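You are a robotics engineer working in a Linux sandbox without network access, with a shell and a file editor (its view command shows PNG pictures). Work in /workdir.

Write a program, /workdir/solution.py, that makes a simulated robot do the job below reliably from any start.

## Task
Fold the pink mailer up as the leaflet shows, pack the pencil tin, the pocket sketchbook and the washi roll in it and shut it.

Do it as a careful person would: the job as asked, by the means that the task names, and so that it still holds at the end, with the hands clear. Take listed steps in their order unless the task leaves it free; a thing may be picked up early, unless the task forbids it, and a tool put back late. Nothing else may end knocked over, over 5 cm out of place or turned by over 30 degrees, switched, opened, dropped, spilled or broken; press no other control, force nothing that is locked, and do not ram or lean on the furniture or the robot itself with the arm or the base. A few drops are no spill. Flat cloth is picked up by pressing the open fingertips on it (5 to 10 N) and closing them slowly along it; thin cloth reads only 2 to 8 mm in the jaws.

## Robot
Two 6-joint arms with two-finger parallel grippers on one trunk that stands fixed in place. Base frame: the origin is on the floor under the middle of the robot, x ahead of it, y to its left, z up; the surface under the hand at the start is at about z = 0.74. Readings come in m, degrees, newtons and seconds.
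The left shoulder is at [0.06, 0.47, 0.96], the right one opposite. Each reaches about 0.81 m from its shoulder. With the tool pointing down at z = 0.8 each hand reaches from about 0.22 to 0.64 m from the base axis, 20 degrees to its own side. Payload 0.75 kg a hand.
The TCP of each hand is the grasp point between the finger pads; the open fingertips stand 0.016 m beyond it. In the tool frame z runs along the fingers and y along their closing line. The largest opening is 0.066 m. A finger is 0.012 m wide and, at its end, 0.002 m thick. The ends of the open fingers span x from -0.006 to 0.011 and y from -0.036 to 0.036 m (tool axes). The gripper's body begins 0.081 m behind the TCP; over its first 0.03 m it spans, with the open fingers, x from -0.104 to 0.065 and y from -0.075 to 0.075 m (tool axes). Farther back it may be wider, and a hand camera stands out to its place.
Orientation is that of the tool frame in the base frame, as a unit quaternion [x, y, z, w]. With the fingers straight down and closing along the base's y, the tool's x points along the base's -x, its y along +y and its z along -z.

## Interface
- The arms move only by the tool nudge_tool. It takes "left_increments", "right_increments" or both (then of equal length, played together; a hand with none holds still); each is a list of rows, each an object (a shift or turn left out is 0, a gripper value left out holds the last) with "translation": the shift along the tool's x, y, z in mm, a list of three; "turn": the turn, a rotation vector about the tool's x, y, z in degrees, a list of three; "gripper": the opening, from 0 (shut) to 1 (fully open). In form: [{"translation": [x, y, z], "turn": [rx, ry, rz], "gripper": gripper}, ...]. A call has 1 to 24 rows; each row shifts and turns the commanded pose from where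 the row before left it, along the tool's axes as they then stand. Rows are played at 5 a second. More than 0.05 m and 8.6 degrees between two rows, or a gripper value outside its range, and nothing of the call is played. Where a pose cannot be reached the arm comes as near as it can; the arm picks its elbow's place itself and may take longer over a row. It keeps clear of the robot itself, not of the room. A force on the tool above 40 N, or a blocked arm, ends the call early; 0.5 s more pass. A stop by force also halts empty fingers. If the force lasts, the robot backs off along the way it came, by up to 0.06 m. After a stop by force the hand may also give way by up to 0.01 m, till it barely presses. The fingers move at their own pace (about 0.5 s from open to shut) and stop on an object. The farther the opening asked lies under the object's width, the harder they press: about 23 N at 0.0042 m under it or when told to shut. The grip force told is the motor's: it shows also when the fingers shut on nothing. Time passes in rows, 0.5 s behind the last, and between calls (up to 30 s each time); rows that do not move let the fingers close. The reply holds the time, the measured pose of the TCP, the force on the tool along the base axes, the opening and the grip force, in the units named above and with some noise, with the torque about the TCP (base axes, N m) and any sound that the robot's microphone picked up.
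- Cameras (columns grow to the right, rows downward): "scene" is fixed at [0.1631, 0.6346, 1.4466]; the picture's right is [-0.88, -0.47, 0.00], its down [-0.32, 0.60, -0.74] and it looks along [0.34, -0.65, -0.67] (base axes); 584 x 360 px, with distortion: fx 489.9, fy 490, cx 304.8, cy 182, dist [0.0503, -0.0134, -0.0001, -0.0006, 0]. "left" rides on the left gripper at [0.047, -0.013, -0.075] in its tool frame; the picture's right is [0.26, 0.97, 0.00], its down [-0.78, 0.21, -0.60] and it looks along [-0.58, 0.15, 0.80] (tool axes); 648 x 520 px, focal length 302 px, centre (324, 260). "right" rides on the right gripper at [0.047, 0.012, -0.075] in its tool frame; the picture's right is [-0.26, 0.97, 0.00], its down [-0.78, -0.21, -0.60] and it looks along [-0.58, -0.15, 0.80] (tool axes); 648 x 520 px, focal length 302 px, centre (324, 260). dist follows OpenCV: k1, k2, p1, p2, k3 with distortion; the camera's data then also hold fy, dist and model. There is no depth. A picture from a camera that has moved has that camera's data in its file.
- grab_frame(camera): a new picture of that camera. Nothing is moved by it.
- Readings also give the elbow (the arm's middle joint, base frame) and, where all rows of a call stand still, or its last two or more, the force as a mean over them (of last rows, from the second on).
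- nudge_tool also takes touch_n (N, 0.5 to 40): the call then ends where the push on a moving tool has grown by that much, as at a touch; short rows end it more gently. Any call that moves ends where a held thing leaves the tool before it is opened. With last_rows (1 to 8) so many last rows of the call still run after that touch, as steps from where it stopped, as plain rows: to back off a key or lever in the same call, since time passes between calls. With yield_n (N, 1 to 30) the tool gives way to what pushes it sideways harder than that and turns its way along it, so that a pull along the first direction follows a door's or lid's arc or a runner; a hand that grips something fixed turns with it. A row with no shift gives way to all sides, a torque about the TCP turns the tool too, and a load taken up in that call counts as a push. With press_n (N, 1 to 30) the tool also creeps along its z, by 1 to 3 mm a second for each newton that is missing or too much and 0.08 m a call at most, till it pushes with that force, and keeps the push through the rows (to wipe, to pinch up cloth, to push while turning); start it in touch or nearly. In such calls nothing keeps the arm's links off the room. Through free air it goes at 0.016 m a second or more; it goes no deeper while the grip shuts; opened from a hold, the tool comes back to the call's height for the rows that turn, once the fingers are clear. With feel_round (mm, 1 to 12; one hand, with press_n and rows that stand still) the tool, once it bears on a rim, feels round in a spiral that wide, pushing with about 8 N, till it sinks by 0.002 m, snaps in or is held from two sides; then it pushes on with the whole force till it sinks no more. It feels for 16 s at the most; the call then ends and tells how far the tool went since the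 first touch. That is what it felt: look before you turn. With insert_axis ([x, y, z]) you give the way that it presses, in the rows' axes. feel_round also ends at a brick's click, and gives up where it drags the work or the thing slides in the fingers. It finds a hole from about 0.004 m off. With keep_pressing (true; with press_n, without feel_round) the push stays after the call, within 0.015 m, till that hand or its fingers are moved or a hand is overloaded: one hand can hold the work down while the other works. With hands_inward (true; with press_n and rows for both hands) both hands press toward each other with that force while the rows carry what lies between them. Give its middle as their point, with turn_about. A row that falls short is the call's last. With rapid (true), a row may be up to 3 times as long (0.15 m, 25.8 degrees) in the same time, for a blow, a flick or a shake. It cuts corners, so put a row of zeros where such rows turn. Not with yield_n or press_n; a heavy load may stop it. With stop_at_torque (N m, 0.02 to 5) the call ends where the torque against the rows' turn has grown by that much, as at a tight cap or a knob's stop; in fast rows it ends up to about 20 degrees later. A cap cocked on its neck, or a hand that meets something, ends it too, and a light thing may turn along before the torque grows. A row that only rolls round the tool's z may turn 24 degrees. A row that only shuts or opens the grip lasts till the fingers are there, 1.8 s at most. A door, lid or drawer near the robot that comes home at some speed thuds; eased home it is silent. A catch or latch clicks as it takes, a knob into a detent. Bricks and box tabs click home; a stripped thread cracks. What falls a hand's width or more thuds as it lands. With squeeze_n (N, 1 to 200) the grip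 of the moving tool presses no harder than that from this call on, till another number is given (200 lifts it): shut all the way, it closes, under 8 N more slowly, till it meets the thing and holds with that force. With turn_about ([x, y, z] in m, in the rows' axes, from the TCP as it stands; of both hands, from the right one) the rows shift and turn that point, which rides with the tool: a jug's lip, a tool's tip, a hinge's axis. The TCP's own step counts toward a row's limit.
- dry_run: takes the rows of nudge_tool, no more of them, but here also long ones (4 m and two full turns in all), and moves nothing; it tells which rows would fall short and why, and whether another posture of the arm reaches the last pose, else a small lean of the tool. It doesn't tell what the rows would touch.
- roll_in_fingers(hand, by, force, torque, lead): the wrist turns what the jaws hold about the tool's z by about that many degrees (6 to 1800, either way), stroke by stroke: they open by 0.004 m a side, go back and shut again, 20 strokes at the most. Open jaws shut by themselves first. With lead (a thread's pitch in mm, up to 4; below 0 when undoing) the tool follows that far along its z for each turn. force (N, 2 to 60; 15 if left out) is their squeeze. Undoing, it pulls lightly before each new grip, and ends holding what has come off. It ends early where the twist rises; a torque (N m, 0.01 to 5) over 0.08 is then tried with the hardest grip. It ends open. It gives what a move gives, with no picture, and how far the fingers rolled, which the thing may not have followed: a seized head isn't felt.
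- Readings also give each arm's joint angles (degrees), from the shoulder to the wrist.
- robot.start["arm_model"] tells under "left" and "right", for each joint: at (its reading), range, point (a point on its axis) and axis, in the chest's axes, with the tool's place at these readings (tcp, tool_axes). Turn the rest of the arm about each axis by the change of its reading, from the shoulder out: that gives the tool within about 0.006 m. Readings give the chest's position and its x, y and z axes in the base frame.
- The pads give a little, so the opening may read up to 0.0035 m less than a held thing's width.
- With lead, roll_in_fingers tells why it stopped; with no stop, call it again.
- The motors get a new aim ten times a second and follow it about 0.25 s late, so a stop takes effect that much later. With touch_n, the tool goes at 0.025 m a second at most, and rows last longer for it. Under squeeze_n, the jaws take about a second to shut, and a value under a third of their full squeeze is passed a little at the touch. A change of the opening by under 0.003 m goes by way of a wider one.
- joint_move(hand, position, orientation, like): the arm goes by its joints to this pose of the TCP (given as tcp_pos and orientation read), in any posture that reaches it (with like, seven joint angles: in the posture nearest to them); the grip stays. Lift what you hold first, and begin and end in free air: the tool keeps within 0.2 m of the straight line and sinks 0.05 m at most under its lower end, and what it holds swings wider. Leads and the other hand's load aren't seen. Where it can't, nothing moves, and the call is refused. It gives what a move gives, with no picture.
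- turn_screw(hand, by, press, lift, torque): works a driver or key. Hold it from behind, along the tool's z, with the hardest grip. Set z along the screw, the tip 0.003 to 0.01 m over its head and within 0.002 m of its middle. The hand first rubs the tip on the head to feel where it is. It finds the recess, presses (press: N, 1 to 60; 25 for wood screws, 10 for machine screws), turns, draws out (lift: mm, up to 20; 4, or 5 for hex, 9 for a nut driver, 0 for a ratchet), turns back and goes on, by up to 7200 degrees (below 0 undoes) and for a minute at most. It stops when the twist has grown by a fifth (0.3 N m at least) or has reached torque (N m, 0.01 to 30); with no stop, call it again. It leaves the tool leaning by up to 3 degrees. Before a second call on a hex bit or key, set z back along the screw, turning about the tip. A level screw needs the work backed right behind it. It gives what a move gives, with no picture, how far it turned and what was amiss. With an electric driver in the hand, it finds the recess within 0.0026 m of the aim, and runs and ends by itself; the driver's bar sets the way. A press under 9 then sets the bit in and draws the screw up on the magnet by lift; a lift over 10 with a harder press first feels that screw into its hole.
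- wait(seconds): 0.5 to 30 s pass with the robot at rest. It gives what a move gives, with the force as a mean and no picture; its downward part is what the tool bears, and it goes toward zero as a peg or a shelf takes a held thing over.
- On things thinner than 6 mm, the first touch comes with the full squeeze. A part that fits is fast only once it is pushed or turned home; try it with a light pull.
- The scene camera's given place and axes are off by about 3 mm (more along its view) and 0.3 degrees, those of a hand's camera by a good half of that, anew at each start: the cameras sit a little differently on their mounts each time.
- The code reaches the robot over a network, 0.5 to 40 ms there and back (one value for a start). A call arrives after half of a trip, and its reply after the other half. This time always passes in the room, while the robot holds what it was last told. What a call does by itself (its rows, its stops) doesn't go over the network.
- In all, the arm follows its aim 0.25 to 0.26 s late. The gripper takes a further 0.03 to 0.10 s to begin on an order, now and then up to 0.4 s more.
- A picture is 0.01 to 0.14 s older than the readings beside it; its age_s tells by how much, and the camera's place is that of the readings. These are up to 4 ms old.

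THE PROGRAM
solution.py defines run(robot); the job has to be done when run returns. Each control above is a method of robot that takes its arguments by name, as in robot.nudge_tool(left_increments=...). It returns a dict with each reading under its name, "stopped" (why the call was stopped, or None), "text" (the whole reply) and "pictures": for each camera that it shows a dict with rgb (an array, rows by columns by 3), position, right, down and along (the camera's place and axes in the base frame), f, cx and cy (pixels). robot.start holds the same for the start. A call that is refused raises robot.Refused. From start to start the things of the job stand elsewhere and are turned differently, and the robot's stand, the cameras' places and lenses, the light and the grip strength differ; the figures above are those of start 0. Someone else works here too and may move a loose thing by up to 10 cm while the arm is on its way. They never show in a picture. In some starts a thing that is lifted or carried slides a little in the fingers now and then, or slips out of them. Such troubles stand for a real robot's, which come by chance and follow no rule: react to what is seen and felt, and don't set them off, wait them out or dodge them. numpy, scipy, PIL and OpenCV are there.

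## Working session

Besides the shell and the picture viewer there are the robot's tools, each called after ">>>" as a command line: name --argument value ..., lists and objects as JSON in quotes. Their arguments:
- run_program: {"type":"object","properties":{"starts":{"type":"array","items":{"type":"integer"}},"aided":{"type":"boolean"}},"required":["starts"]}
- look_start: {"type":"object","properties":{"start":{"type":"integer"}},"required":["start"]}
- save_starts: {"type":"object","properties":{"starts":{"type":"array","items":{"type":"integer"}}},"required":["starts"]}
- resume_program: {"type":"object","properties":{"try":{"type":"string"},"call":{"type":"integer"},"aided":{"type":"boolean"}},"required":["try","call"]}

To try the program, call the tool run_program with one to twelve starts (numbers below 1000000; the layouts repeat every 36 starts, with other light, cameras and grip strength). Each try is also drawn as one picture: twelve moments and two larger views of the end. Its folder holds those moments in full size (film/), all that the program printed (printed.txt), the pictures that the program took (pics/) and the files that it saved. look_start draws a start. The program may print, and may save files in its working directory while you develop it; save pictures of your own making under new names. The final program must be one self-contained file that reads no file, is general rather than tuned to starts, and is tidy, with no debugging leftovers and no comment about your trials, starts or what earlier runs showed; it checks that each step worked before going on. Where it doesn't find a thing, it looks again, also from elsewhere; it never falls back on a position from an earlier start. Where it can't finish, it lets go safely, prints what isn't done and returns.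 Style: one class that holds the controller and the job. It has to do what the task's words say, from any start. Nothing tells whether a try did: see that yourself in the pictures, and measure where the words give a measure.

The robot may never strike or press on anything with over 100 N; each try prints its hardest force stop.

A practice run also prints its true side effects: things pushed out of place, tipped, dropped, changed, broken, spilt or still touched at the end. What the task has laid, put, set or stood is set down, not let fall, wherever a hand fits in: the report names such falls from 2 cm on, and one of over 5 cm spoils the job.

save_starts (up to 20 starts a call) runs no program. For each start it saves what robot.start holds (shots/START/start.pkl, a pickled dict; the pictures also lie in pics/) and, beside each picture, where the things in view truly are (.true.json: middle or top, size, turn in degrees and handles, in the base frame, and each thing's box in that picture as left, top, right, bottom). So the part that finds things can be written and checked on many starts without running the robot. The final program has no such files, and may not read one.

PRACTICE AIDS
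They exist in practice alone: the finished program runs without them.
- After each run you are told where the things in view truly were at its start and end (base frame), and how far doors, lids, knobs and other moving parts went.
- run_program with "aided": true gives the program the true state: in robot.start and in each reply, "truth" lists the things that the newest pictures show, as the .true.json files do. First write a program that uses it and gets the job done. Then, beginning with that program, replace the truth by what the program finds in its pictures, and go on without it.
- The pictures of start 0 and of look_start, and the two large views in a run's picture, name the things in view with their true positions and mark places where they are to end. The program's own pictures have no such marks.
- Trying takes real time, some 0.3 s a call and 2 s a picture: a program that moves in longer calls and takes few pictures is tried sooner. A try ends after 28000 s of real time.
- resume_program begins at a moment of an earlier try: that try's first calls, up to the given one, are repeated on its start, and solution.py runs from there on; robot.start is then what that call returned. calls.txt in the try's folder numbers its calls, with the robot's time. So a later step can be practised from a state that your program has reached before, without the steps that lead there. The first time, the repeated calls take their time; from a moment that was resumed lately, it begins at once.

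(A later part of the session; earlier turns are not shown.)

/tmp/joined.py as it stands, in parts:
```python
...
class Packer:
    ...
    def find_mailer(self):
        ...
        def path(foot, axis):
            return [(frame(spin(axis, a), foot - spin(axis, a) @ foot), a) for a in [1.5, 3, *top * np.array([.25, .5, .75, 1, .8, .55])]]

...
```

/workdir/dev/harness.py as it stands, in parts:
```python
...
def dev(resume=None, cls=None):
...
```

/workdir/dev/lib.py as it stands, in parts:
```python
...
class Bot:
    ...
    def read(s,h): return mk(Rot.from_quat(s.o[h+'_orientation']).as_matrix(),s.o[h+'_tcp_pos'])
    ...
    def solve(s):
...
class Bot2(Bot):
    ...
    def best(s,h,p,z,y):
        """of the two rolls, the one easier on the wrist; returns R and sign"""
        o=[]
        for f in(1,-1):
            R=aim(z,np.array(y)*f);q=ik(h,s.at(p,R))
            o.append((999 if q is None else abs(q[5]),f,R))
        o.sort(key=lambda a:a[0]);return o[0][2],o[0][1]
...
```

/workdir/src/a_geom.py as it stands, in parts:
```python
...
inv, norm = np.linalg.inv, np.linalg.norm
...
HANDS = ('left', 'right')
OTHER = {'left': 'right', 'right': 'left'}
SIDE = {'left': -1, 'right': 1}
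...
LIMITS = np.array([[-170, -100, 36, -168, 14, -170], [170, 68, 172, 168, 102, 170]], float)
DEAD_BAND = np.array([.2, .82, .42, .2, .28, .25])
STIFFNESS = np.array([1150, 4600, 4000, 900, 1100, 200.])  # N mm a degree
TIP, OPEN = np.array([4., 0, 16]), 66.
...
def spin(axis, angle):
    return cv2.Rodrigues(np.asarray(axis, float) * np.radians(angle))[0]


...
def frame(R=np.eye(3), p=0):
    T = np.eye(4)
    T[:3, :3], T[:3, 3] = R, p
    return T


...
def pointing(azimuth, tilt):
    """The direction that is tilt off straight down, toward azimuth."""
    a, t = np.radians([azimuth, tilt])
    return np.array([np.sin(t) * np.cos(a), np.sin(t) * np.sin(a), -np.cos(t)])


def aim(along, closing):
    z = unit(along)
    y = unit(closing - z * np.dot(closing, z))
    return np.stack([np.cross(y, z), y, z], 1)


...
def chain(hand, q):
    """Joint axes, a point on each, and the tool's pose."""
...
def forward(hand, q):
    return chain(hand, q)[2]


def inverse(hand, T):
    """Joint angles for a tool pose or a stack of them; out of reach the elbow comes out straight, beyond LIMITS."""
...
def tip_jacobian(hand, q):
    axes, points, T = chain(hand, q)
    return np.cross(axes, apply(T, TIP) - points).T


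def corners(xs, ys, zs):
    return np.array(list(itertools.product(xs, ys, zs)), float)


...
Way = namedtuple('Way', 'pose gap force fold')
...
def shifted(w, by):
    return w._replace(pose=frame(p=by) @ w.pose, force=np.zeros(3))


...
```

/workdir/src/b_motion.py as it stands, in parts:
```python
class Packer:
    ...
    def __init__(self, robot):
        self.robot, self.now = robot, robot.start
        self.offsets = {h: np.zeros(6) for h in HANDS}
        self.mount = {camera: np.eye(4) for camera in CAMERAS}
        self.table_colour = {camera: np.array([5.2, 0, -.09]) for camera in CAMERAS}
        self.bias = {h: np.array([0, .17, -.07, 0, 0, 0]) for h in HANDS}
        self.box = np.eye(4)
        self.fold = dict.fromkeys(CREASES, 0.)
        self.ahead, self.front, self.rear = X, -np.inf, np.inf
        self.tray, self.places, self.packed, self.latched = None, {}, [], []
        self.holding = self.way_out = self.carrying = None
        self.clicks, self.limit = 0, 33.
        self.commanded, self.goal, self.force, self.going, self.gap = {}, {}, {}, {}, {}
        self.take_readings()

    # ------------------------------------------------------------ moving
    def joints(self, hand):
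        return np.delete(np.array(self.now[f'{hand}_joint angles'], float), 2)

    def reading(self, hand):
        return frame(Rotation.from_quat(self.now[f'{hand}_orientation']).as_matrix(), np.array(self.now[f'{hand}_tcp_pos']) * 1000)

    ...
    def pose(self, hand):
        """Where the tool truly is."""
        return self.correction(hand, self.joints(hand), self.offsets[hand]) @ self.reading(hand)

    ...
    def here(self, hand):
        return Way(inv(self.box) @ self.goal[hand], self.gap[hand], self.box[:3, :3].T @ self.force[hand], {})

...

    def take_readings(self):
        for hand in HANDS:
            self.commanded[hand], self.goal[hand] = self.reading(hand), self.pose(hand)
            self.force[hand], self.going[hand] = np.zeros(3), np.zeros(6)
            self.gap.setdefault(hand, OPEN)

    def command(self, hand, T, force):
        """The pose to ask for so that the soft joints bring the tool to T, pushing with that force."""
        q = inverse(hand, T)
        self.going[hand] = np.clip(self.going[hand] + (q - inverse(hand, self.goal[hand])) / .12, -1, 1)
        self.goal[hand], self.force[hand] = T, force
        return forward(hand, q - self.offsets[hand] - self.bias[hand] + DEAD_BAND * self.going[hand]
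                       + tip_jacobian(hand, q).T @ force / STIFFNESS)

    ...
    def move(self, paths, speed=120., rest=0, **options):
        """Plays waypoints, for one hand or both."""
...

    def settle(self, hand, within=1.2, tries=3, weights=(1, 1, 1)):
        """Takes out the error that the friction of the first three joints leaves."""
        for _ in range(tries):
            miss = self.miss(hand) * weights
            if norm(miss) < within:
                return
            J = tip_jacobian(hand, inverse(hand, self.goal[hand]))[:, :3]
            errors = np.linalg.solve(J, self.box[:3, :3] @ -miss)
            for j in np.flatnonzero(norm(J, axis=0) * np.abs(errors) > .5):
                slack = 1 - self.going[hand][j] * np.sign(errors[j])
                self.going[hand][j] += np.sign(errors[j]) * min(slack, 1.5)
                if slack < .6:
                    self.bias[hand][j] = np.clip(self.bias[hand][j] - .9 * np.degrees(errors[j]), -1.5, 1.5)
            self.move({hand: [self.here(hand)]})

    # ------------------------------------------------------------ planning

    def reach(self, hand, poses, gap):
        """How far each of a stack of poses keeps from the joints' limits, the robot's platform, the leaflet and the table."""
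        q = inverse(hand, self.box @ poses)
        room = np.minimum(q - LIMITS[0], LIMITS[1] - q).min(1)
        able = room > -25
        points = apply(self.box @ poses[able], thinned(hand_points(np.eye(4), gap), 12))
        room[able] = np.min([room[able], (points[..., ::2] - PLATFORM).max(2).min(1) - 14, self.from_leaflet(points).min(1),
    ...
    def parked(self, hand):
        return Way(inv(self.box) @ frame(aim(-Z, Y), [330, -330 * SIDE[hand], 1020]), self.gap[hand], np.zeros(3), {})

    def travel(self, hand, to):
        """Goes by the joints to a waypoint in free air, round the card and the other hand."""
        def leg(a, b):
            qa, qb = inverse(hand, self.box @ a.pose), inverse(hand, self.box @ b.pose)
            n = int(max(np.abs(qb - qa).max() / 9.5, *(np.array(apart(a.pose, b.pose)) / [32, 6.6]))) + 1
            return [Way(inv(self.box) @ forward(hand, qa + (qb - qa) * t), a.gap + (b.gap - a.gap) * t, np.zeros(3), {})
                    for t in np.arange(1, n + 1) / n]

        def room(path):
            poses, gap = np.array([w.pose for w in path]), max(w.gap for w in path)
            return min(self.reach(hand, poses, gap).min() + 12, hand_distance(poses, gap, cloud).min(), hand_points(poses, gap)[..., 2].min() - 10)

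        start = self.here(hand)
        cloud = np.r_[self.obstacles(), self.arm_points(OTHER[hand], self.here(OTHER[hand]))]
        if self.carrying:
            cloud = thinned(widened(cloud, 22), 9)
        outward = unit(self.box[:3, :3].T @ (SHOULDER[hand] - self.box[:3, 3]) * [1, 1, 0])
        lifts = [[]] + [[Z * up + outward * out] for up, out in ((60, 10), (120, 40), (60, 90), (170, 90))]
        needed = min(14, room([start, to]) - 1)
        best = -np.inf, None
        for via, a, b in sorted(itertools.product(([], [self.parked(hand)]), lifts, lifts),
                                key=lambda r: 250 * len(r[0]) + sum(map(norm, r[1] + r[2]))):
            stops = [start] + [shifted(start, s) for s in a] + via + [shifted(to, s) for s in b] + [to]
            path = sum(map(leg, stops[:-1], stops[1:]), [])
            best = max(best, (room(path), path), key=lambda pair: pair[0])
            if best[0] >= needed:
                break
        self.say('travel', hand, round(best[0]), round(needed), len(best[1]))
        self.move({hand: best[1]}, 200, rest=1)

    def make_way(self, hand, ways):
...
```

```bash
cd /workdir; python - <<'EOF'
p='src/a_geom.py'; s=open(p).read()
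s=s.replace("DEAD_BAND = np.array([.2, .82, .42, .2, .28, .25])","DEAD_BAND = np.array([.1, .81, .39, .14, .15, .17])")
s=s.replace('''def corners(xs, ys, zs):''','''def sag(hand, q):
    """How far the joints give way under the part of the arm's weight that the motors leave to them."""
    axes, points, T = chain(hand, q)
    moments = 8.8 * (points[2] - points) * (np.arange(6) < 2)[:, None] + 4.6 * (points[3] - points) + 1.4 * (T[:3, 3] - points)
    return -np.cross(axes, moments)[:, 2] / STIFFNESS


def corners(xs, ys, zs):''')
open(p,'w').write(s)

p='src/b_motion.py'; s=open(p).read()
s=s.replace("self.bias = {h: np.array([0, .17, -.07, 0, 0, 0]) for h in HANDS}","self.bias = {h: np.zeros(6) for h in HANDS}")
s=s.replace("""        self.commanded, self.goal, self.force, self.going, self.gap = {}, {}, {}, {}, {}
        self.take_readings()
""","""        self.commanded, self.goal, self.force, self.going, self.trim = {}, {}, {}, {}, {}
        self.gap = dict.fromkeys(HANDS, OPEN)
        self.take_readings()
        for hand in HANDS:
            q = inverse(hand, self.reading(hand))
            self.commanded[hand] = forward(hand, q - .87 * sag(hand, q))
""")
s=s.replace("""            self.force[hand], self.going[hand] = np.zeros(3), np.zeros(6)
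            self.gap.setdefault(hand, OPEN)
""","""            self.force[hand], self.going[hand], self.trim[hand] = np.zeros(3), np.zeros(6), np.zeros(6)
""")
s=s.replace("""        return forward(hand, q - self.offsets[hand] - self.bias[hand] + DEAD_BAND * self.going[hand]
                       + tip_jacobian(hand, q).T @ force / STIFFNESS)""","""        return forward(hand, q - self.offsets[hand] - sag(hand, q) + self.bias[hand] + self.trim[hand]
                       + DEAD_BAND * self.going[hand] + tip_jacobian(hand, q).T @ force / STIFFNESS)""")
old=s[s.index("    def settle(self"):s.index("    # ------------------------------------------------------------ planning")]
new='''    def remedy(self, hand, miss):
        """The small turns of the first three joints that take the fingertips back by miss."""
        J = np.radians(tip_jacobian(hand, inverse(hand, self.goal[hand]))) * (np.arange(6) < 3)
        return np.linalg.solve(J.T @ J + np.eye(6), J.T @ self.box[:3, :3] @ -miss)

    def settle(self, hand, within=1.2, tries=3, weights=(1, 1, 1)):
        """Takes out the error that the joints' friction leaves."""
        for _ in range(tries):
            miss = self.miss(hand) * weights
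            if norm(miss) < within:
                return
            turns = self.remedy(hand, miss)
            turns *= np.abs(turns) > .06
            self.trim[hand] = np.clip(self.trim[hand] + self.k * turns, -.7, .7)
            self.going[hand] = np.where(turns, np.sign(turns), self.going[hand])
            self.move({hand: [self.here(hand)]})

'''
s=s.replace(old,new)
s=s.replace("""        self.move({hand: best[1]}, 200, rest=1)
""","""        self.trim[hand] = np.zeros(6)
        self.move({hand: best[1]}, 200, rest=1)
        self.bias[hand] += .15 * self.remedy(hand, np.clip(self.miss(hand), -4, 4))
""")
s=s.replace("self.clicks, self.limit = 0, 33.","self.clicks, self.limit, self.k = 0, 33., .9")
open(p,'w').write(s)
EOF
cat > solution.py <<'EOF'
import sys; sys.path.insert(0,'/workdir/dev')
from harness import *
@dev()
def run(s):
    s.find_mailer(); rng=np.random.default_rng(1); out=[]
    for hand in HANDS:
        s.travel(OTHER[hand], s.parked(OTHER[hand]))
        n=0
        while n<24:
            R=aim(pointing(90+90*SIDE[hand]+rng.uniform(-90,90), rng.uniform(0,45)), spin(Z,rng.uniform(0,360))@X)
            T=inv(s.box)@frame(R,[rng.uniform(250,480),-SIDE[hand]*rng.uniform(-120,300),rng.uniform(830,900)])
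            if s.reach(hand,T[None],OPEN)[0]<8 or abs(inverse(hand,s.box@T)[5]-s.joints(hand)[5])>80: continue
            w=Way(T,OPEN,np.zeros(3),{}); n+=1
            s.travel(hand,w); m=[s.miss(hand)]
            s.move({hand:[shifted(w,-35*Z)]}); m.append(s.miss(hand))
            s.k=(.9,.5,0.)[n%3]
            for _ in range(3): s.settle(hand,1.,1); m.append(s.miss(hand))
            s.move({hand:[shifted(w,-41*Z)]},30); m.append(s.miss(hand))
            out.append((s.k,np.array(m)))
            if n==12:
                try: s.move({hand:[w]},touch_n=.5)
                except Halt: pass
    pickle.dump(out,open('track.pkl','wb'))
EOF
```

```text
(no output)
```

>>> run_program --starts '[8,1]' --aided true

```text
start 8: the program ran to its end; ended at 329 s after 275 calls; force stops 0; side effects: none; picture: runs/086_start8/film.png
truly, at the start (base frame, m): pink mailer middle [0.281, -0.206, 0.741], turned -77.0 degrees; pencil tin middle [0.47, 0.108, 0.754], turned -94.0 degrees; pink mailer inside top [0.284, -0.205, 0.743], turned -77.0 degrees; pocket sketchbook middle [0.318, 0.134, 0.754], turned -15.0 degrees; washi roll middle [0.395, 0.121, 0.754], turned -99.0 degrees; order board middle [0.395, 0.121, 0.745], turned -99.0 degrees; pink mailer right back ear middle [0.383, -0.287, 0.741], turned to 0.0 degrees (shut 90.0, open 0.0); pink mailer back wall middle [0.362, -0.187, 0.741], turned to -0.0 degrees (shut 90.0, open 0.0); pink mailer right lid wing middle [0.462, -0.261, 0.741], turned to 0.0 degrees (shut 90.0, open 0.0); pink mailer lid middle [0.441, -0.168, 0.741], turned to -0.0 degrees (shut 90.0, open 0.0); pink mailer left inner wall middle [0.239, -0.027, 0.741], turned to -0.0 degrees (shut 90.0, open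 0.0); pink mailer right outer wall middle [0.307, -0.318, 0.741], turned to -0.0 degrees (shut 90.0, open 0.0); pink mailer right wall top middle [0.315, -0.352, 0.741], turned to -0.0 degrees (shut 90.0, open 0.0); pink mailer left wall top middle [0.247, -0.06, 0.741], turned to -0.0 degrees (shut 90.0, open 0.0); pink mailer left back ear middle [0.337, -0.087, 0.741], turned to 0.0 degrees (shut 90.0, open 0.0); pink mailer left lid wing middle [0.419, -0.076, 0.741], turned to 0.0 degrees (shut 90.0, open 0.0)
truly, at the end (base frame, m): pink mailer middle [0.281, -0.206, 0.741], turned -77.0 degrees; pencil tin middle [0.47, 0.108, 0.754], turned -94.0 degrees; pink mailer inside top [0.284, -0.205, 0.743], turned -77.0 degrees; pocket sketchbook middle [0.318, 0.134, 0.754], turned -15.0 degrees; washi roll middle [0.395, 0.121, 0.754], turned -99.0 degrees; pink mailer lid middle [0.441, -0.168, 0.741], turned to -0.0 degrees (shut 90.0, open 0.0); pink mailer left lid wing middle [0.419, -0.076, 0.741], turned to 0.0 degrees (shut 90.0, open 0.0); pink mailer tuck flap middle [0.516, -0.151, 0.741], turned to -0.0 degrees (shut 90.0, open 0.0); pink mailer back wall middle [0.362, -0.187, 0.741], turned to -0.0 degrees (shut 90.0, open 0.0); pink mailer left back ear middle [0.337, -0.087, 0.741], turned to 0.0 degrees (shut 90.0, open 0.0); pink mailer right lid wing middle [0.462, -0.261, 0.741], turned to 0.0 degrees (shut 90.0, open 0.0); pink mailer right back ear middle [0.383, -0.287, 0.741], turned to 0.0 degrees (shut 90.0, open 0.0); pink mailer left outer wall middle [0.254, -0.094, 0.741], turned to -0.0 degrees (shut 90.0, open 0.0); pink mailer left wall top middle [0.247, -0.06, 0.741], turned to -0.0 degrees (shut 90.0, open 0.0); pink mailer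 right outer wall middle [0.307, -0.318, 0.741], turned to -0.0 degrees (shut 90.0, open 0.0); mailer leaflet middle [0.695, -0.136, 0.873], turned -78.0 degrees
truly, parts that move: pink mailer right back ear turns from 90 (shut) to 0 (open) degrees: 0 at the start, 0 to 0 on the way, 0 at the end; pink mailer back wall turns from 90 (shut) to 0 (open) degrees: -0 at the start, -0 to -0 on the way, -0 at the end; pink mailer right lid wing turns from 90 (shut) to 0 (open) degrees: 0 at the start, 0 to 0 on the way, 0 at the end; pink mailer lid turns from 90 (shut) to 0 (open) degrees: -0 at the start, -0 to -0 on the way, -0 at the end; pink mailer left inner wall turns from 90 (shut) to 0 (open) degrees: -0 at the start, -0 to -0 on the way, -0 at the end; pink mailer right outer wall turns from 90 (shut) to 0 (open) degrees: -0 at the start, -0 to -0 on the way, -0 at the end; pink mailer right wall top turns from 90 (shut) to 0 (open) degrees: -0 at the start, -0 to -0 on the way, -0 at the end; pink mailer left wall top turns from 90 (shut) to 0 (open) degrees: -0 at the start, -0 to -0 on the way, -0 at the end

start 1: the program ran to its end; ended at 318 s after 263 calls; force stops 0; side effects: none; picture: runs/086_start1/film.png
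truly, at the start (base frame, m): pink mailer middle [0.33, -0.15, 0.741], turned 0.0 degrees; pencil tin middle [0.477, 0.149, 0.754], turned 103.0 degrees; pink mailer inside top [0.33, -0.146, 0.743], turned 0.0 degrees; pocket sketchbook middle [0.629, 0.17, 0.754], turned -178.0 degrees; washi roll middle [0.552, 0.159, 0.754], turned 98.0 degrees; pink mailer back wall middle [0.33, -0.067, 0.741], turned to -0.0 degrees (shut 90.0, open 0.0); pink mailer front wall middle [0.33, -0.233, 0.741], turned to 0.0 degrees (shut 90.0, open 0.0); pink mailer tuck flap middle [0.33, 0.092, 0.741], turned to -0.0 degrees (shut 90.0, open 0.0); pink mailer left outer wall middle [0.215, -0.15, 0.741], turned to -0.0 degrees (shut 90.0, open 0.0); pink mailer left back ear middle [0.227, -0.068, 0.741], turned to 0.0 degrees (shut 90.0, open 0.0); pink mailer right outer wall middle [0.445, -0.15, 0.741], turned to -0.0 degrees (shut 90.0, open 0.0); pink mailer right back ear middle [0.433, -0.068, 0.741], turned to 0.0 degrees (shut 90.0, open 0.0); pink mailer left front ear middle [0.227, -0.232, 0.741], turned to -0.0 degrees (shut 90.0, open 0.0); pink mailer right front ear middle [0.433, -0.232, 0.741], turned to -0.0 degrees (shut 90.0, open 0.0); pink mailer lid middle [0.33, 0.014, 0.741], turned to -0.0 degrees (shut 90.0, open 0.0); pink mailer right wall top middle [0.48, -0.15, 0.741], turned to -0.0 degrees (shut 90.0, open 0.0)
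truly, at the end (base frame, m): pink mailer middle [0.33, -0.15, 0.741], turned 0.0 degrees; pencil tin middle [0.507, 0.142, 0.754], turned 102.0 degrees; pink mailer inside top [0.33, -0.146, 0.743], turned 0.0 degrees; pocket sketchbook middle [0.629, 0.17, 0.754], turned -178.0 degrees; washi roll middle [0.552, 0.159, 0.754], turned 98.0 degrees; pink mailer front wall middle [0.33, -0.233, 0.741], turned to 0.0 degrees (shut 90.0, open 0.0); pink mailer left front ear middle [0.227, -0.232, 0.741], turned to -0.0 degrees (shut 90.0, open 0.0); pink mailer right front ear middle [0.433, -0.232, 0.741], turned to -0.0 degrees (shut 90.0, open 0.0); pink mailer left outer wall middle [0.215, -0.15, 0.741], turned to -0.0 degrees (shut 90.0, open 0.0); pink mailer left wall top middle [0.18, -0.15, 0.741], turned to -0.0 degrees (shut 90.0, open 0.0); pink mailer right outer wall middle [0.445, -0.15, 0.741], turned to -0.0 degrees (shut 90.0, open 0.0); pink mailer left inner wall middle [0.146, -0.15, 0.741], turned to -0.0 degrees (shut 90.0, open 0.0); pink mailer right wall top middle [0.48, -0.15, 0.741], turned to -0.0 degrees (shut 90.0, open 0.0); pink mailer back wall middle [0.33, -0.067, 0.741], turned to -0.0 degrees (shut 90.0, open 0.0); pink mailer left back ear middle [0.227, -0.068, 0.741], turned to 0.0 degrees (shut 90.0, open 0.0); pink mailer right inner wall middle [0.514, -0.15, 0.741], turned to -0.0 degrees (shut 90.0, open 0.0)
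truly, parts that move: pink mailer back wall turns from 90 (shut) to 0 (open) degrees: -0 at the start, -0 to -0 on the way, -0 at the end; pink mailer front wall turns from 90 (shut) to 0 (open) degrees: 0 at the start, 0 to 0 on the way, 0 at the end; pink mailer tuck flap turns from 90 (shut) to 0 (open) degrees: -0 at the start, -0 to -0 on the way, -0 at the end; pink mailer left outer wall turns from 90 (shut) to 0 (open) degrees: -0 at the start, -0 to -0 on the way, -0 at the end; pink mailer left back ear turns from 90 (shut) to 0 (open) degrees: 0 at the start, 0 to 0 on the way, 0 at the end; pink mailer right outer wall turns from 90 (shut) to 0 (open) degrees: -0 at the start, -0 to -0 on the way, -0 at the end; pink mailer right back ear turns from 90 (shut) to 0 (open) degrees: 0 at the start, 0 to 0 on the way, 0 at the end; pink mailer left front ear turns from 90 (shut) to 0 (open) degrees: -0 at the start, -0 to -0 on the way, -0 at the end
```

```bash
cd /workdir; ./o 086_start8; python - <<'EOF'
import pickle,numpy as np
np.set_printoptions(precision=1,suppress=True,linewidth=200)
D=sum([pickle.load(open(f'/workdir/runs/086_start{k}/track.pkl','rb')) for k in (8,1)],[])
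for k in (.9,.5,0):
    m=np.array([d[1] for d in D if d[0]==k]); print(k,np.sqrt((m**2).sum(2).mean(0)),np.linalg.norm(m,axis=2).max(0),m.mean(0)[:,2])
print(np.array([d[1][0,2] for d in D]))
EOF
```

```text
69 STOP row 1 (left hand): the force on the tool changed by as much as was asked; 
211 STOP row 1 (right hand): the force on the tool changed by as much as was asked;
275 MARK end 263s
0.9 [3.7 3.7 1.8 2.  1.7 2. ] [9.2 9.8 3.9 4.1 3.  5.2] [ 1.6  1.7 -0.4 -0.2 -0.1  0.4]
0.5 [4.6 4.6 2.3 1.7 1.4 1.9] [11.1 11.5  6.   4.3  3.2  4.8] [2.1 2.4 0.3 0.1 0.2 1.1]
0 [4.1 4.3 3.6 3.4 3.3 3.7] [8.8 8.6 7.9 7.6 7.7 9. ] [1.9 2.3 1.4 1.4 1.3 2.1]
[-1.3 -0.4  2.3  0.9 -0.1 -2.3 -1.1 -3.1  1.7 -0.8 -1.8 -1.4  9.2  6.4  7.2  6.8  4.5  3.3  2.9  2.4  3.   2.7  1.9  1.2  5.3  7.7  1.4  3.3  4.1  0.9  2.4  0.3 -0.9  1.6 -0.6 -0.2  2.   1.6  2.2
 -0.1  1.2  4.9  0.4  0.8 -0.8  1.4  2.4 -1.2  0.5 -2.1  0.7 -1.3 -0.8  1.7 -1.2 -0.2  0.  -2.  -0.8  0.1 10.6  7.4  8.9  6.6  5.7  4.5  5.7  4.3  4.1  4.   1.9  3.   4.8  7.7  4.   3.1  2.6  1.6
  3.9  1.9 -1.2  0.1  1.2  0.6  1.5  2.8 -0.7 -1.1 -0.5 -0.6 -0.5  1.8  0.4 -1.6  1.8  1.3]
```

```bash
cd /workdir; python - <<'EOF'
p='src/b_motion.py'; s=open(p).read()
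s=s.replace("""        for hand in HANDS:
            q = inverse(hand, self.reading(hand))
            self.commanded[hand] = forward(hand, q - .87 * sag(hand, q))
""","")
old=s[s.index("    def take_readings(self):"):s.index("    def command(self")]
new='''    def take_readings(self):
        """At the start and after a stop the arms are commanded so that they stay where they are."""
        for hand in HANDS:
            q = inverse(hand, self.reading(hand))
            self.commanded[hand], self.goal[hand] = forward(hand, q - .87 * sag(hand, q)), self.pose(hand)
            self.force[hand], self.learning[hand] = np.zeros(3), .5
            self.going[hand], self.bias[hand], self.trim[hand] = np.zeros((3, 6))

'''
s=s.replace(old,new)
s=s.replace("        self.bias = {h: np.zeros(6) for h in HANDS}\n","")
s=s.replace("self.commanded, self.goal, self.force, self.going, self.trim = {}, {}, {}, {}, {}","self.commanded, self.goal, self.force, self.going, self.bias, self.trim, self.learning = ({} for _ in range(7))")
s=s.replace("""        self.bias[hand] += .15 * self.remedy(hand, np.clip(self.miss(hand), -4, 4))
""","""        self.bias[hand] += self.learning[hand] * self.remedy(hand, np.clip(self.miss(hand), -7, 7))
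        self.learning[hand] = max(.15, self.learning[hand] * .7)
""")
s=s.replace("self.k * turns",".7 * turns").replace("self.clicks, self.limit, self.k = 0, 33., .9","self.clicks, self.limit = 0, 33.")
open(p,'w').write(s)
EOF
cat dev/feas.py dev/fake.py
```

```text
from fake import *
import multiprocessing as mp
class F(Off):
    def say(s,*a):
        if a[0]=='room': s.rooms.append(a[3])
        if a[0]=='plan': s.rooms.append(a[2])
        if a[0] in('hold','seat'): s.rooms.append(a[1])
        if a[0]=='nip': s.rooms.append(a[2])
    def explain(s,*a): pass
    def mark(s): pass
    def travel(s,hand,to): s.goal[hand]=s.box@to.pose; s.gap[hand]=to.gap
    def move(s,paths,*a,**k):
        for h,w in paths.items(): s.goal[h]=s.box@w[-1].pose; s.gap[h]=w[-1].gap
    def settle(s,*a): pass
    def route(s,hand,name,contacts,others):
        r=super().route(hand,name,contacts,others); s.rooms.append(s.reach(hand,r,0).min()); return r
P=dict(LIW=20,RIW=20,RLW=18)
E=dict(P,FW=69,BW=62,LFE=85,LBE=85,RFE=85,RBE=85)
def left(s):
    s.brace('right'); s.open_lid('left',-100); s.set(L=-45)
    s.roll_over('left'); s.seat('left',True)
def right(s):
    s.lift('right','right outer wall','right inner wall',[(214,-20)],100,[(-81,0,66)],1.5,16); s.set(ROW=48,RWT=3)
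    s.roll_over('right'); s.seat('right',False)
def lid(s):
    s.hold_lid('left'); s.bend_flap('right'); s.fold_wing('right'); s.fold_wing('left')
def close(s):
    s.lower_lid('right'); s.set(L=21); s.tuck('right')
LW=dict(E,FW=83,BW=83,L=-45,LOW=90,LWT=84,LIW=96,LFE=90,LBE=90,RFE=90,RBE=90)
RW=dict(LW,ROW=90,RWT=80,RIW=100)
ST={'nipL':({},lambda s:s.start('left inner wall',[(-214,20),(-214,-20)],40)),
 'nipR':({},lambda s:s.start('right inner wall',[(214,20),(214,-20)],40)),
 'nipW':({},lambda s:s.start('right lid wing',[(125.8,174)],40)),
 'back1':(P,lambda s:s.lift('right','back wall','right lid wing',[(103,196.5)],108,[(-20,0),(-40,0),(-60,0),(-60,-25)],1.5)),
 'nipF':(dict(P,BW=55),lambda s:s.start('front wall',[(40,-114.3),(-40,-114.3)],40)),
 'front':(dict(P,BW=55,FW=18),lambda s:s.lift('right','front wall','front wall',[(24,-114.3),(44,-114.3),(62,-114.3)],144,[(-25,30),(-45,30),(-60,25)],3,22)),
 'back2':(dict(P,BW=55,FW=75),lambda s:s.lift('right','back wall','right lid wing',[(86,202.7)],150,[(-138,-10),(-138,5)],1.,20)),
 **{'ear'+h[0]+e[0]:(dict(P,BW=75,FW=75),lambda s,h=h,e=e:s.swing(h,e,165)) for h in HANDS for e in('front','back')},
 'liftL':(E,lambda s:s.lift('left','left outer wall','left inner wall',[(-214,-20)],100,[(20,0),(40,0),(0,0)],1.5,16)),'left':(dict(E,LOW=48,LWT=3),left),'right':(LW,right),'lid':(RW,lid),'close':(dict(RW,LLW=95,RLW=90,TF=70),close)}
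def one(a):
    name,p=a; s=F(planar(*p),**ST[name][0]); s.rooms=[]; t=time.time()
    try: ST[name][1](s); e=''
    except Halt as x: e='X'
    return ','.join('%.0f'%r for r in s.rooms)+e, time.time()-t
if __name__=='__main__':
    names=sys.argv[1].split(','); poses=eval(sys.argv[2])
    with mp.Pool(2) as pool: R=pool.map(one,[(n,p) for p in poses for n in names],1)
    print(names,['%.1f'%np.mean([r[1] for r in R[i::len(names)]]) for i in range(len(names))])
    for i,p in enumerate(poses): print(*p,':',' | '.join(r[0] for r in R[i*len(names):][:len(names)]))
import sys; sys.path.insert(0,'/workdir/dev')
from harness import *
class FakeRobot:
    def __init__(s,n=29):
        s.start=pickle.load(open(f'/workdir/shots/{n}/start.pkl','rb')); s.o={k:v for k,v in s.start.items() if k not in('pictures','truth','text')}; s.o['stopped']=None; s.o['text']=''; s.calls=0; s.rows=0
        s.T={h:frame(Rotation.from_quat(s.o[h+'_orientation']).as_matrix(),np.array(s.o[h+'_tcp_pos'])*1000) for h in HANDS}
    def nudge_tool(s,**a):
        s.calls+=1
        for h in HANDS:
            for r in a.get(h+'_increments',[]):
                s.rows+=1
                assert norm(r.get('translation',[0,0,0]))<=50 and norm(r.get('turn',[0,0,0]))<=8.6
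                s.T[h]=s.T[h]@frame(spin(r.get('turn',[0,0,0]),1),r.get('translation',[0,0,0]))
                if 'gripper' in r: s.o[h+'_finger_gap']=max(r['gripper']*.066,.06*('squeeze_n' in a))
            q=inverse(h,s.T[h]); s.o[h+'_joint angles']=np.insert(q,2,0); s.o[h+'_tcp_pos']=s.T[h][:3,3]/1000; s.o[h+'_orientation']=Rotation.from_matrix(s.T[h][:3,:3]).as_quat()
        return dict(s.o)
    def wait(s,seconds): return dict(s.o)
class Off(Packer):
    quiet=('braced','lid','rolled','released','press','pinched','closed','carried','pressed','slid','travel','tool')
    def __init__(s,box,**fold):
        super().__init__(FakeRobot()); s.box=box; s.t=time.time()
        s.bias={h:np.zeros(6) for h in HANDS}
        s.set(**fold)
    def set(s,**fold):
        for k in CREASES:
            if ab(k) in fold: s.fold[k]=float(fold[ab(k)])
    def say(s,*a):
        if isinstance(a[0],list): return
        if a[0]=='travel' and a[2]<5 or a[0] not in s.quiet: print(*[round(float(x),1) if isinstance(x,float) else x for x in a],f'({time.time()-s.t:.1f}s)'); s.t=time.time()
    def peek(s,*a): return ''
    def miss(s,h): return np.zeros(3)
    def explain(s,hand,ways,touched):
        out=[]
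        for w in ways:
            fold={**s.fold,**w.fold}; P=panel_poses(fold); q=inverse(hand,s.box@w.pose)
            t=[(s.reach(hand,w.pose[None],w.gap)[0],'reach%s'%np.minimum(q-LIMITS[0],LIMITS[1]-q).argmin())]
            if s.holding==OTHER[hand]: t.append((hand_distance(w.pose,w.gap,s.arm_points(s.holding,s.here(s.holding)))-4,'hand'))
            for n in CREASES:
                c=apply(P[n],panel_points(n)); c=c[c[:,2]>5]
                t.append((hand_distance(w.pose,w.gap,c,BODY)-5,'B'+ab(n)))
                if n not in touched: t.append((hand_distance(w.pose,w.gap,c,FINGERS)+2,'F'+ab(n)))
            out.append('%.0f:%s'%min(t))
        print('   ',' '.join(out),ways[1].pose[:3,2].round(2)*100,ways[-2].pose[:3,2].round(2)*100,ways[1].pose[:3,0].round(1))
    def roomiest(s,hand,strokes,touched):
        strokes=list(strokes)
        try: w=super().roomiest(hand,strokes,touched)
        except Halt:
            s.explain(hand,max(strokes,key=lambda k:s.clearance(hand,k,touched)),touched); raise
        if s.clearance(hand,w,touched)<3: s.explain(hand,w,touched)
        return w
```

```bash
cd /workdir; grep -l "BW=" runs/0[2-5]*/out.txt | tr '\n' ' '; echo; grep -h -E "BW=" runs/0[2-4]*/out.txt | grep -v -E "LOW=|FE=" | cut -c1-110 | tail -50; grep -n "back wall" src_0430/*.py | cut -c1-220
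```

```text
runs/037_start29/out.txt runs/038_start29/out.txt runs/039_start29/out.txt runs/040_start29/out.txt runs/041_start29/out.txt runs/043_start29/out.txt runs/044_start29/out.txt runs/045_start29/out.txt runs/046_start29/out.txt runs/047_start29/out.txt runs/048_start29/out.txt runs/049_start29/out.txt runs/051_start29/out.txt runs/052_start29/out.txt runs/053_start29/out.txt runs/056_start29/out.txt runs/057_start29/out.txt runs/058_start29/out.txt runs/059_start29/out.txt 
71    62.9 8.0 [2.  1.6 0.9] BW=4 RBE=2 | -0 2 -0.7 t0
73    62.7 8.2 [2.4 1.4 0.7] BW=9 RBE=6 | -0 2 -0.7 t0
120 [63.2, 62.8, 62.7, 62.7, 62.2, 62.2, 57.2, 55.9, 56.1, 56.1, 56.1, 55.8] [ 4.2  2.2 -0.7] BW=42 RBE=4 | 1 
125 LOOK BW=13 [332.  -91.8] -93.1 0
147 LOOK BW=12 RIW=18 [333.3 -91.6] -92.6 0
171 LOOK BW=13 LIW=16 RIW=18 [332.7 -91. ] -92.8 0
122 pressed [-0.1  0.4  2.5] [-2.5  1.8 -0. ] BW=96 L=7 RLW=38 | -0 -4 -2.9 t0
126 LOOK BW=50 LIW=10 RLW=18 RIW=14 [336.  -98.6] -88.7 0
144 LOOK BW=81 L=4 LIW=10 RLW=18 RIW=14 [335.7 -98.8] -88.8 0
159 LOOK BW=80 L=4 LIW=10 RLW=18 RIW=14 [356.6 -94.5] -88.4 0
171 carried 39.3 [-6.3  3.9 -3.8] BW=79 | -3 -5 0.3 t0
176 LOOK BW=78 L=4 LIW=10 RLW=18 RIW=14 [356.  -92.8] -88.6 0
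138 LOOK BW=47 LIW=10 RLW=18 RIW=14 [390.  -94.6] -88.6 0
153 LOOK FW=15 BW=47 LIW=10 RLW=18 RIW=14 [390.1 -94.2] -89.1 0
171 LOOK FW=14 BW=47 L=6 LIW=11 RLW=30 RIW=14 [390.  -94.4] -88.8 0
187 LOOK FW=80 BW=56 L=5 LIW=11 RLW=30 RIW=14 [ 400.7 -100.8] -80.4 0
199 LOOK FW=80 BW=55 L=5 LIW=11 RLW=30 RIW=14 [358.3 -81.2] -80.6 0
210 pressed [26.4 15.9  3.7] [-3.8 -1.  -1.4] BW=71 RBE=67 RLW=36 | -1 0 0.4 t0
214 LOOK FW=80 BW=65 L=5 LIW=11 RBE=38 RLW=26 RIW=14 [358.3 -79.9] -80.2 0
244 pressed [-15.7  26.6  -6.2] [ 7.   3.5 -0.2] BW=79 LBE=64 LLW=6 | 5 6 -5.6 t0
172 LOOK FW=14 BW=84 L=21 LWT=2 LIW=11 RLW=18 RIW=14 [388.9 -94.6] -89.6 0
256 pressed [-4.1  3.8 -2.6] [ 1.5 -2.4  0.4] BW=80 LBE=123 | -2 1 -0.2 t0
131 LOOK BW=4 LIW=10 RLW=32 RIW=14 [ 308.5 -101.9] -97.2 1
170 LOOK FW=15 BW=82 L=9 LIW=11 RLW=18 RIW=14 [389.6 -94.3] -88.8 0
266 pressed [-2.8  1.6  0.3] [-0.1 -0.4 -0.2] BW=72 LBE=112 | -0 0 0.2 t0
286 pressed [-2.8  1.9  1.7] [ 0.6  0.  -0.7] BW=71 RBE=125 | 1 0 -0.2 t0
src_0430/a_geom.py:208:              'back wall': ('base', (0, 51.5), Y, both([(80, 51.5), (80, 114.6)])),
src_0430/a_geom.py:209:              'lid': ('back wall', (0, 114.6), Y, both([(72, 114.6), (72, 214.4)])),
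src_0430/a_geom.py:214:                ('back ear', 'back wall', 80, placed(ear, s)),
src_0430/c_job.py:146:                fold = {name: self.fold[name] + (91 - self.fold[name]) * t for name in ('front wall', 'back wall', *ears)}
src_0430/c_job.py:349:                fold = {'lid': a, 'back wall': np.interp(a, (-30, 20), (self.fold['back wall'], 90))}
src_0430/c_job.py:376:                fold = {'lid': lid, 'tuck flap': flap, 'back wall': 90}
```

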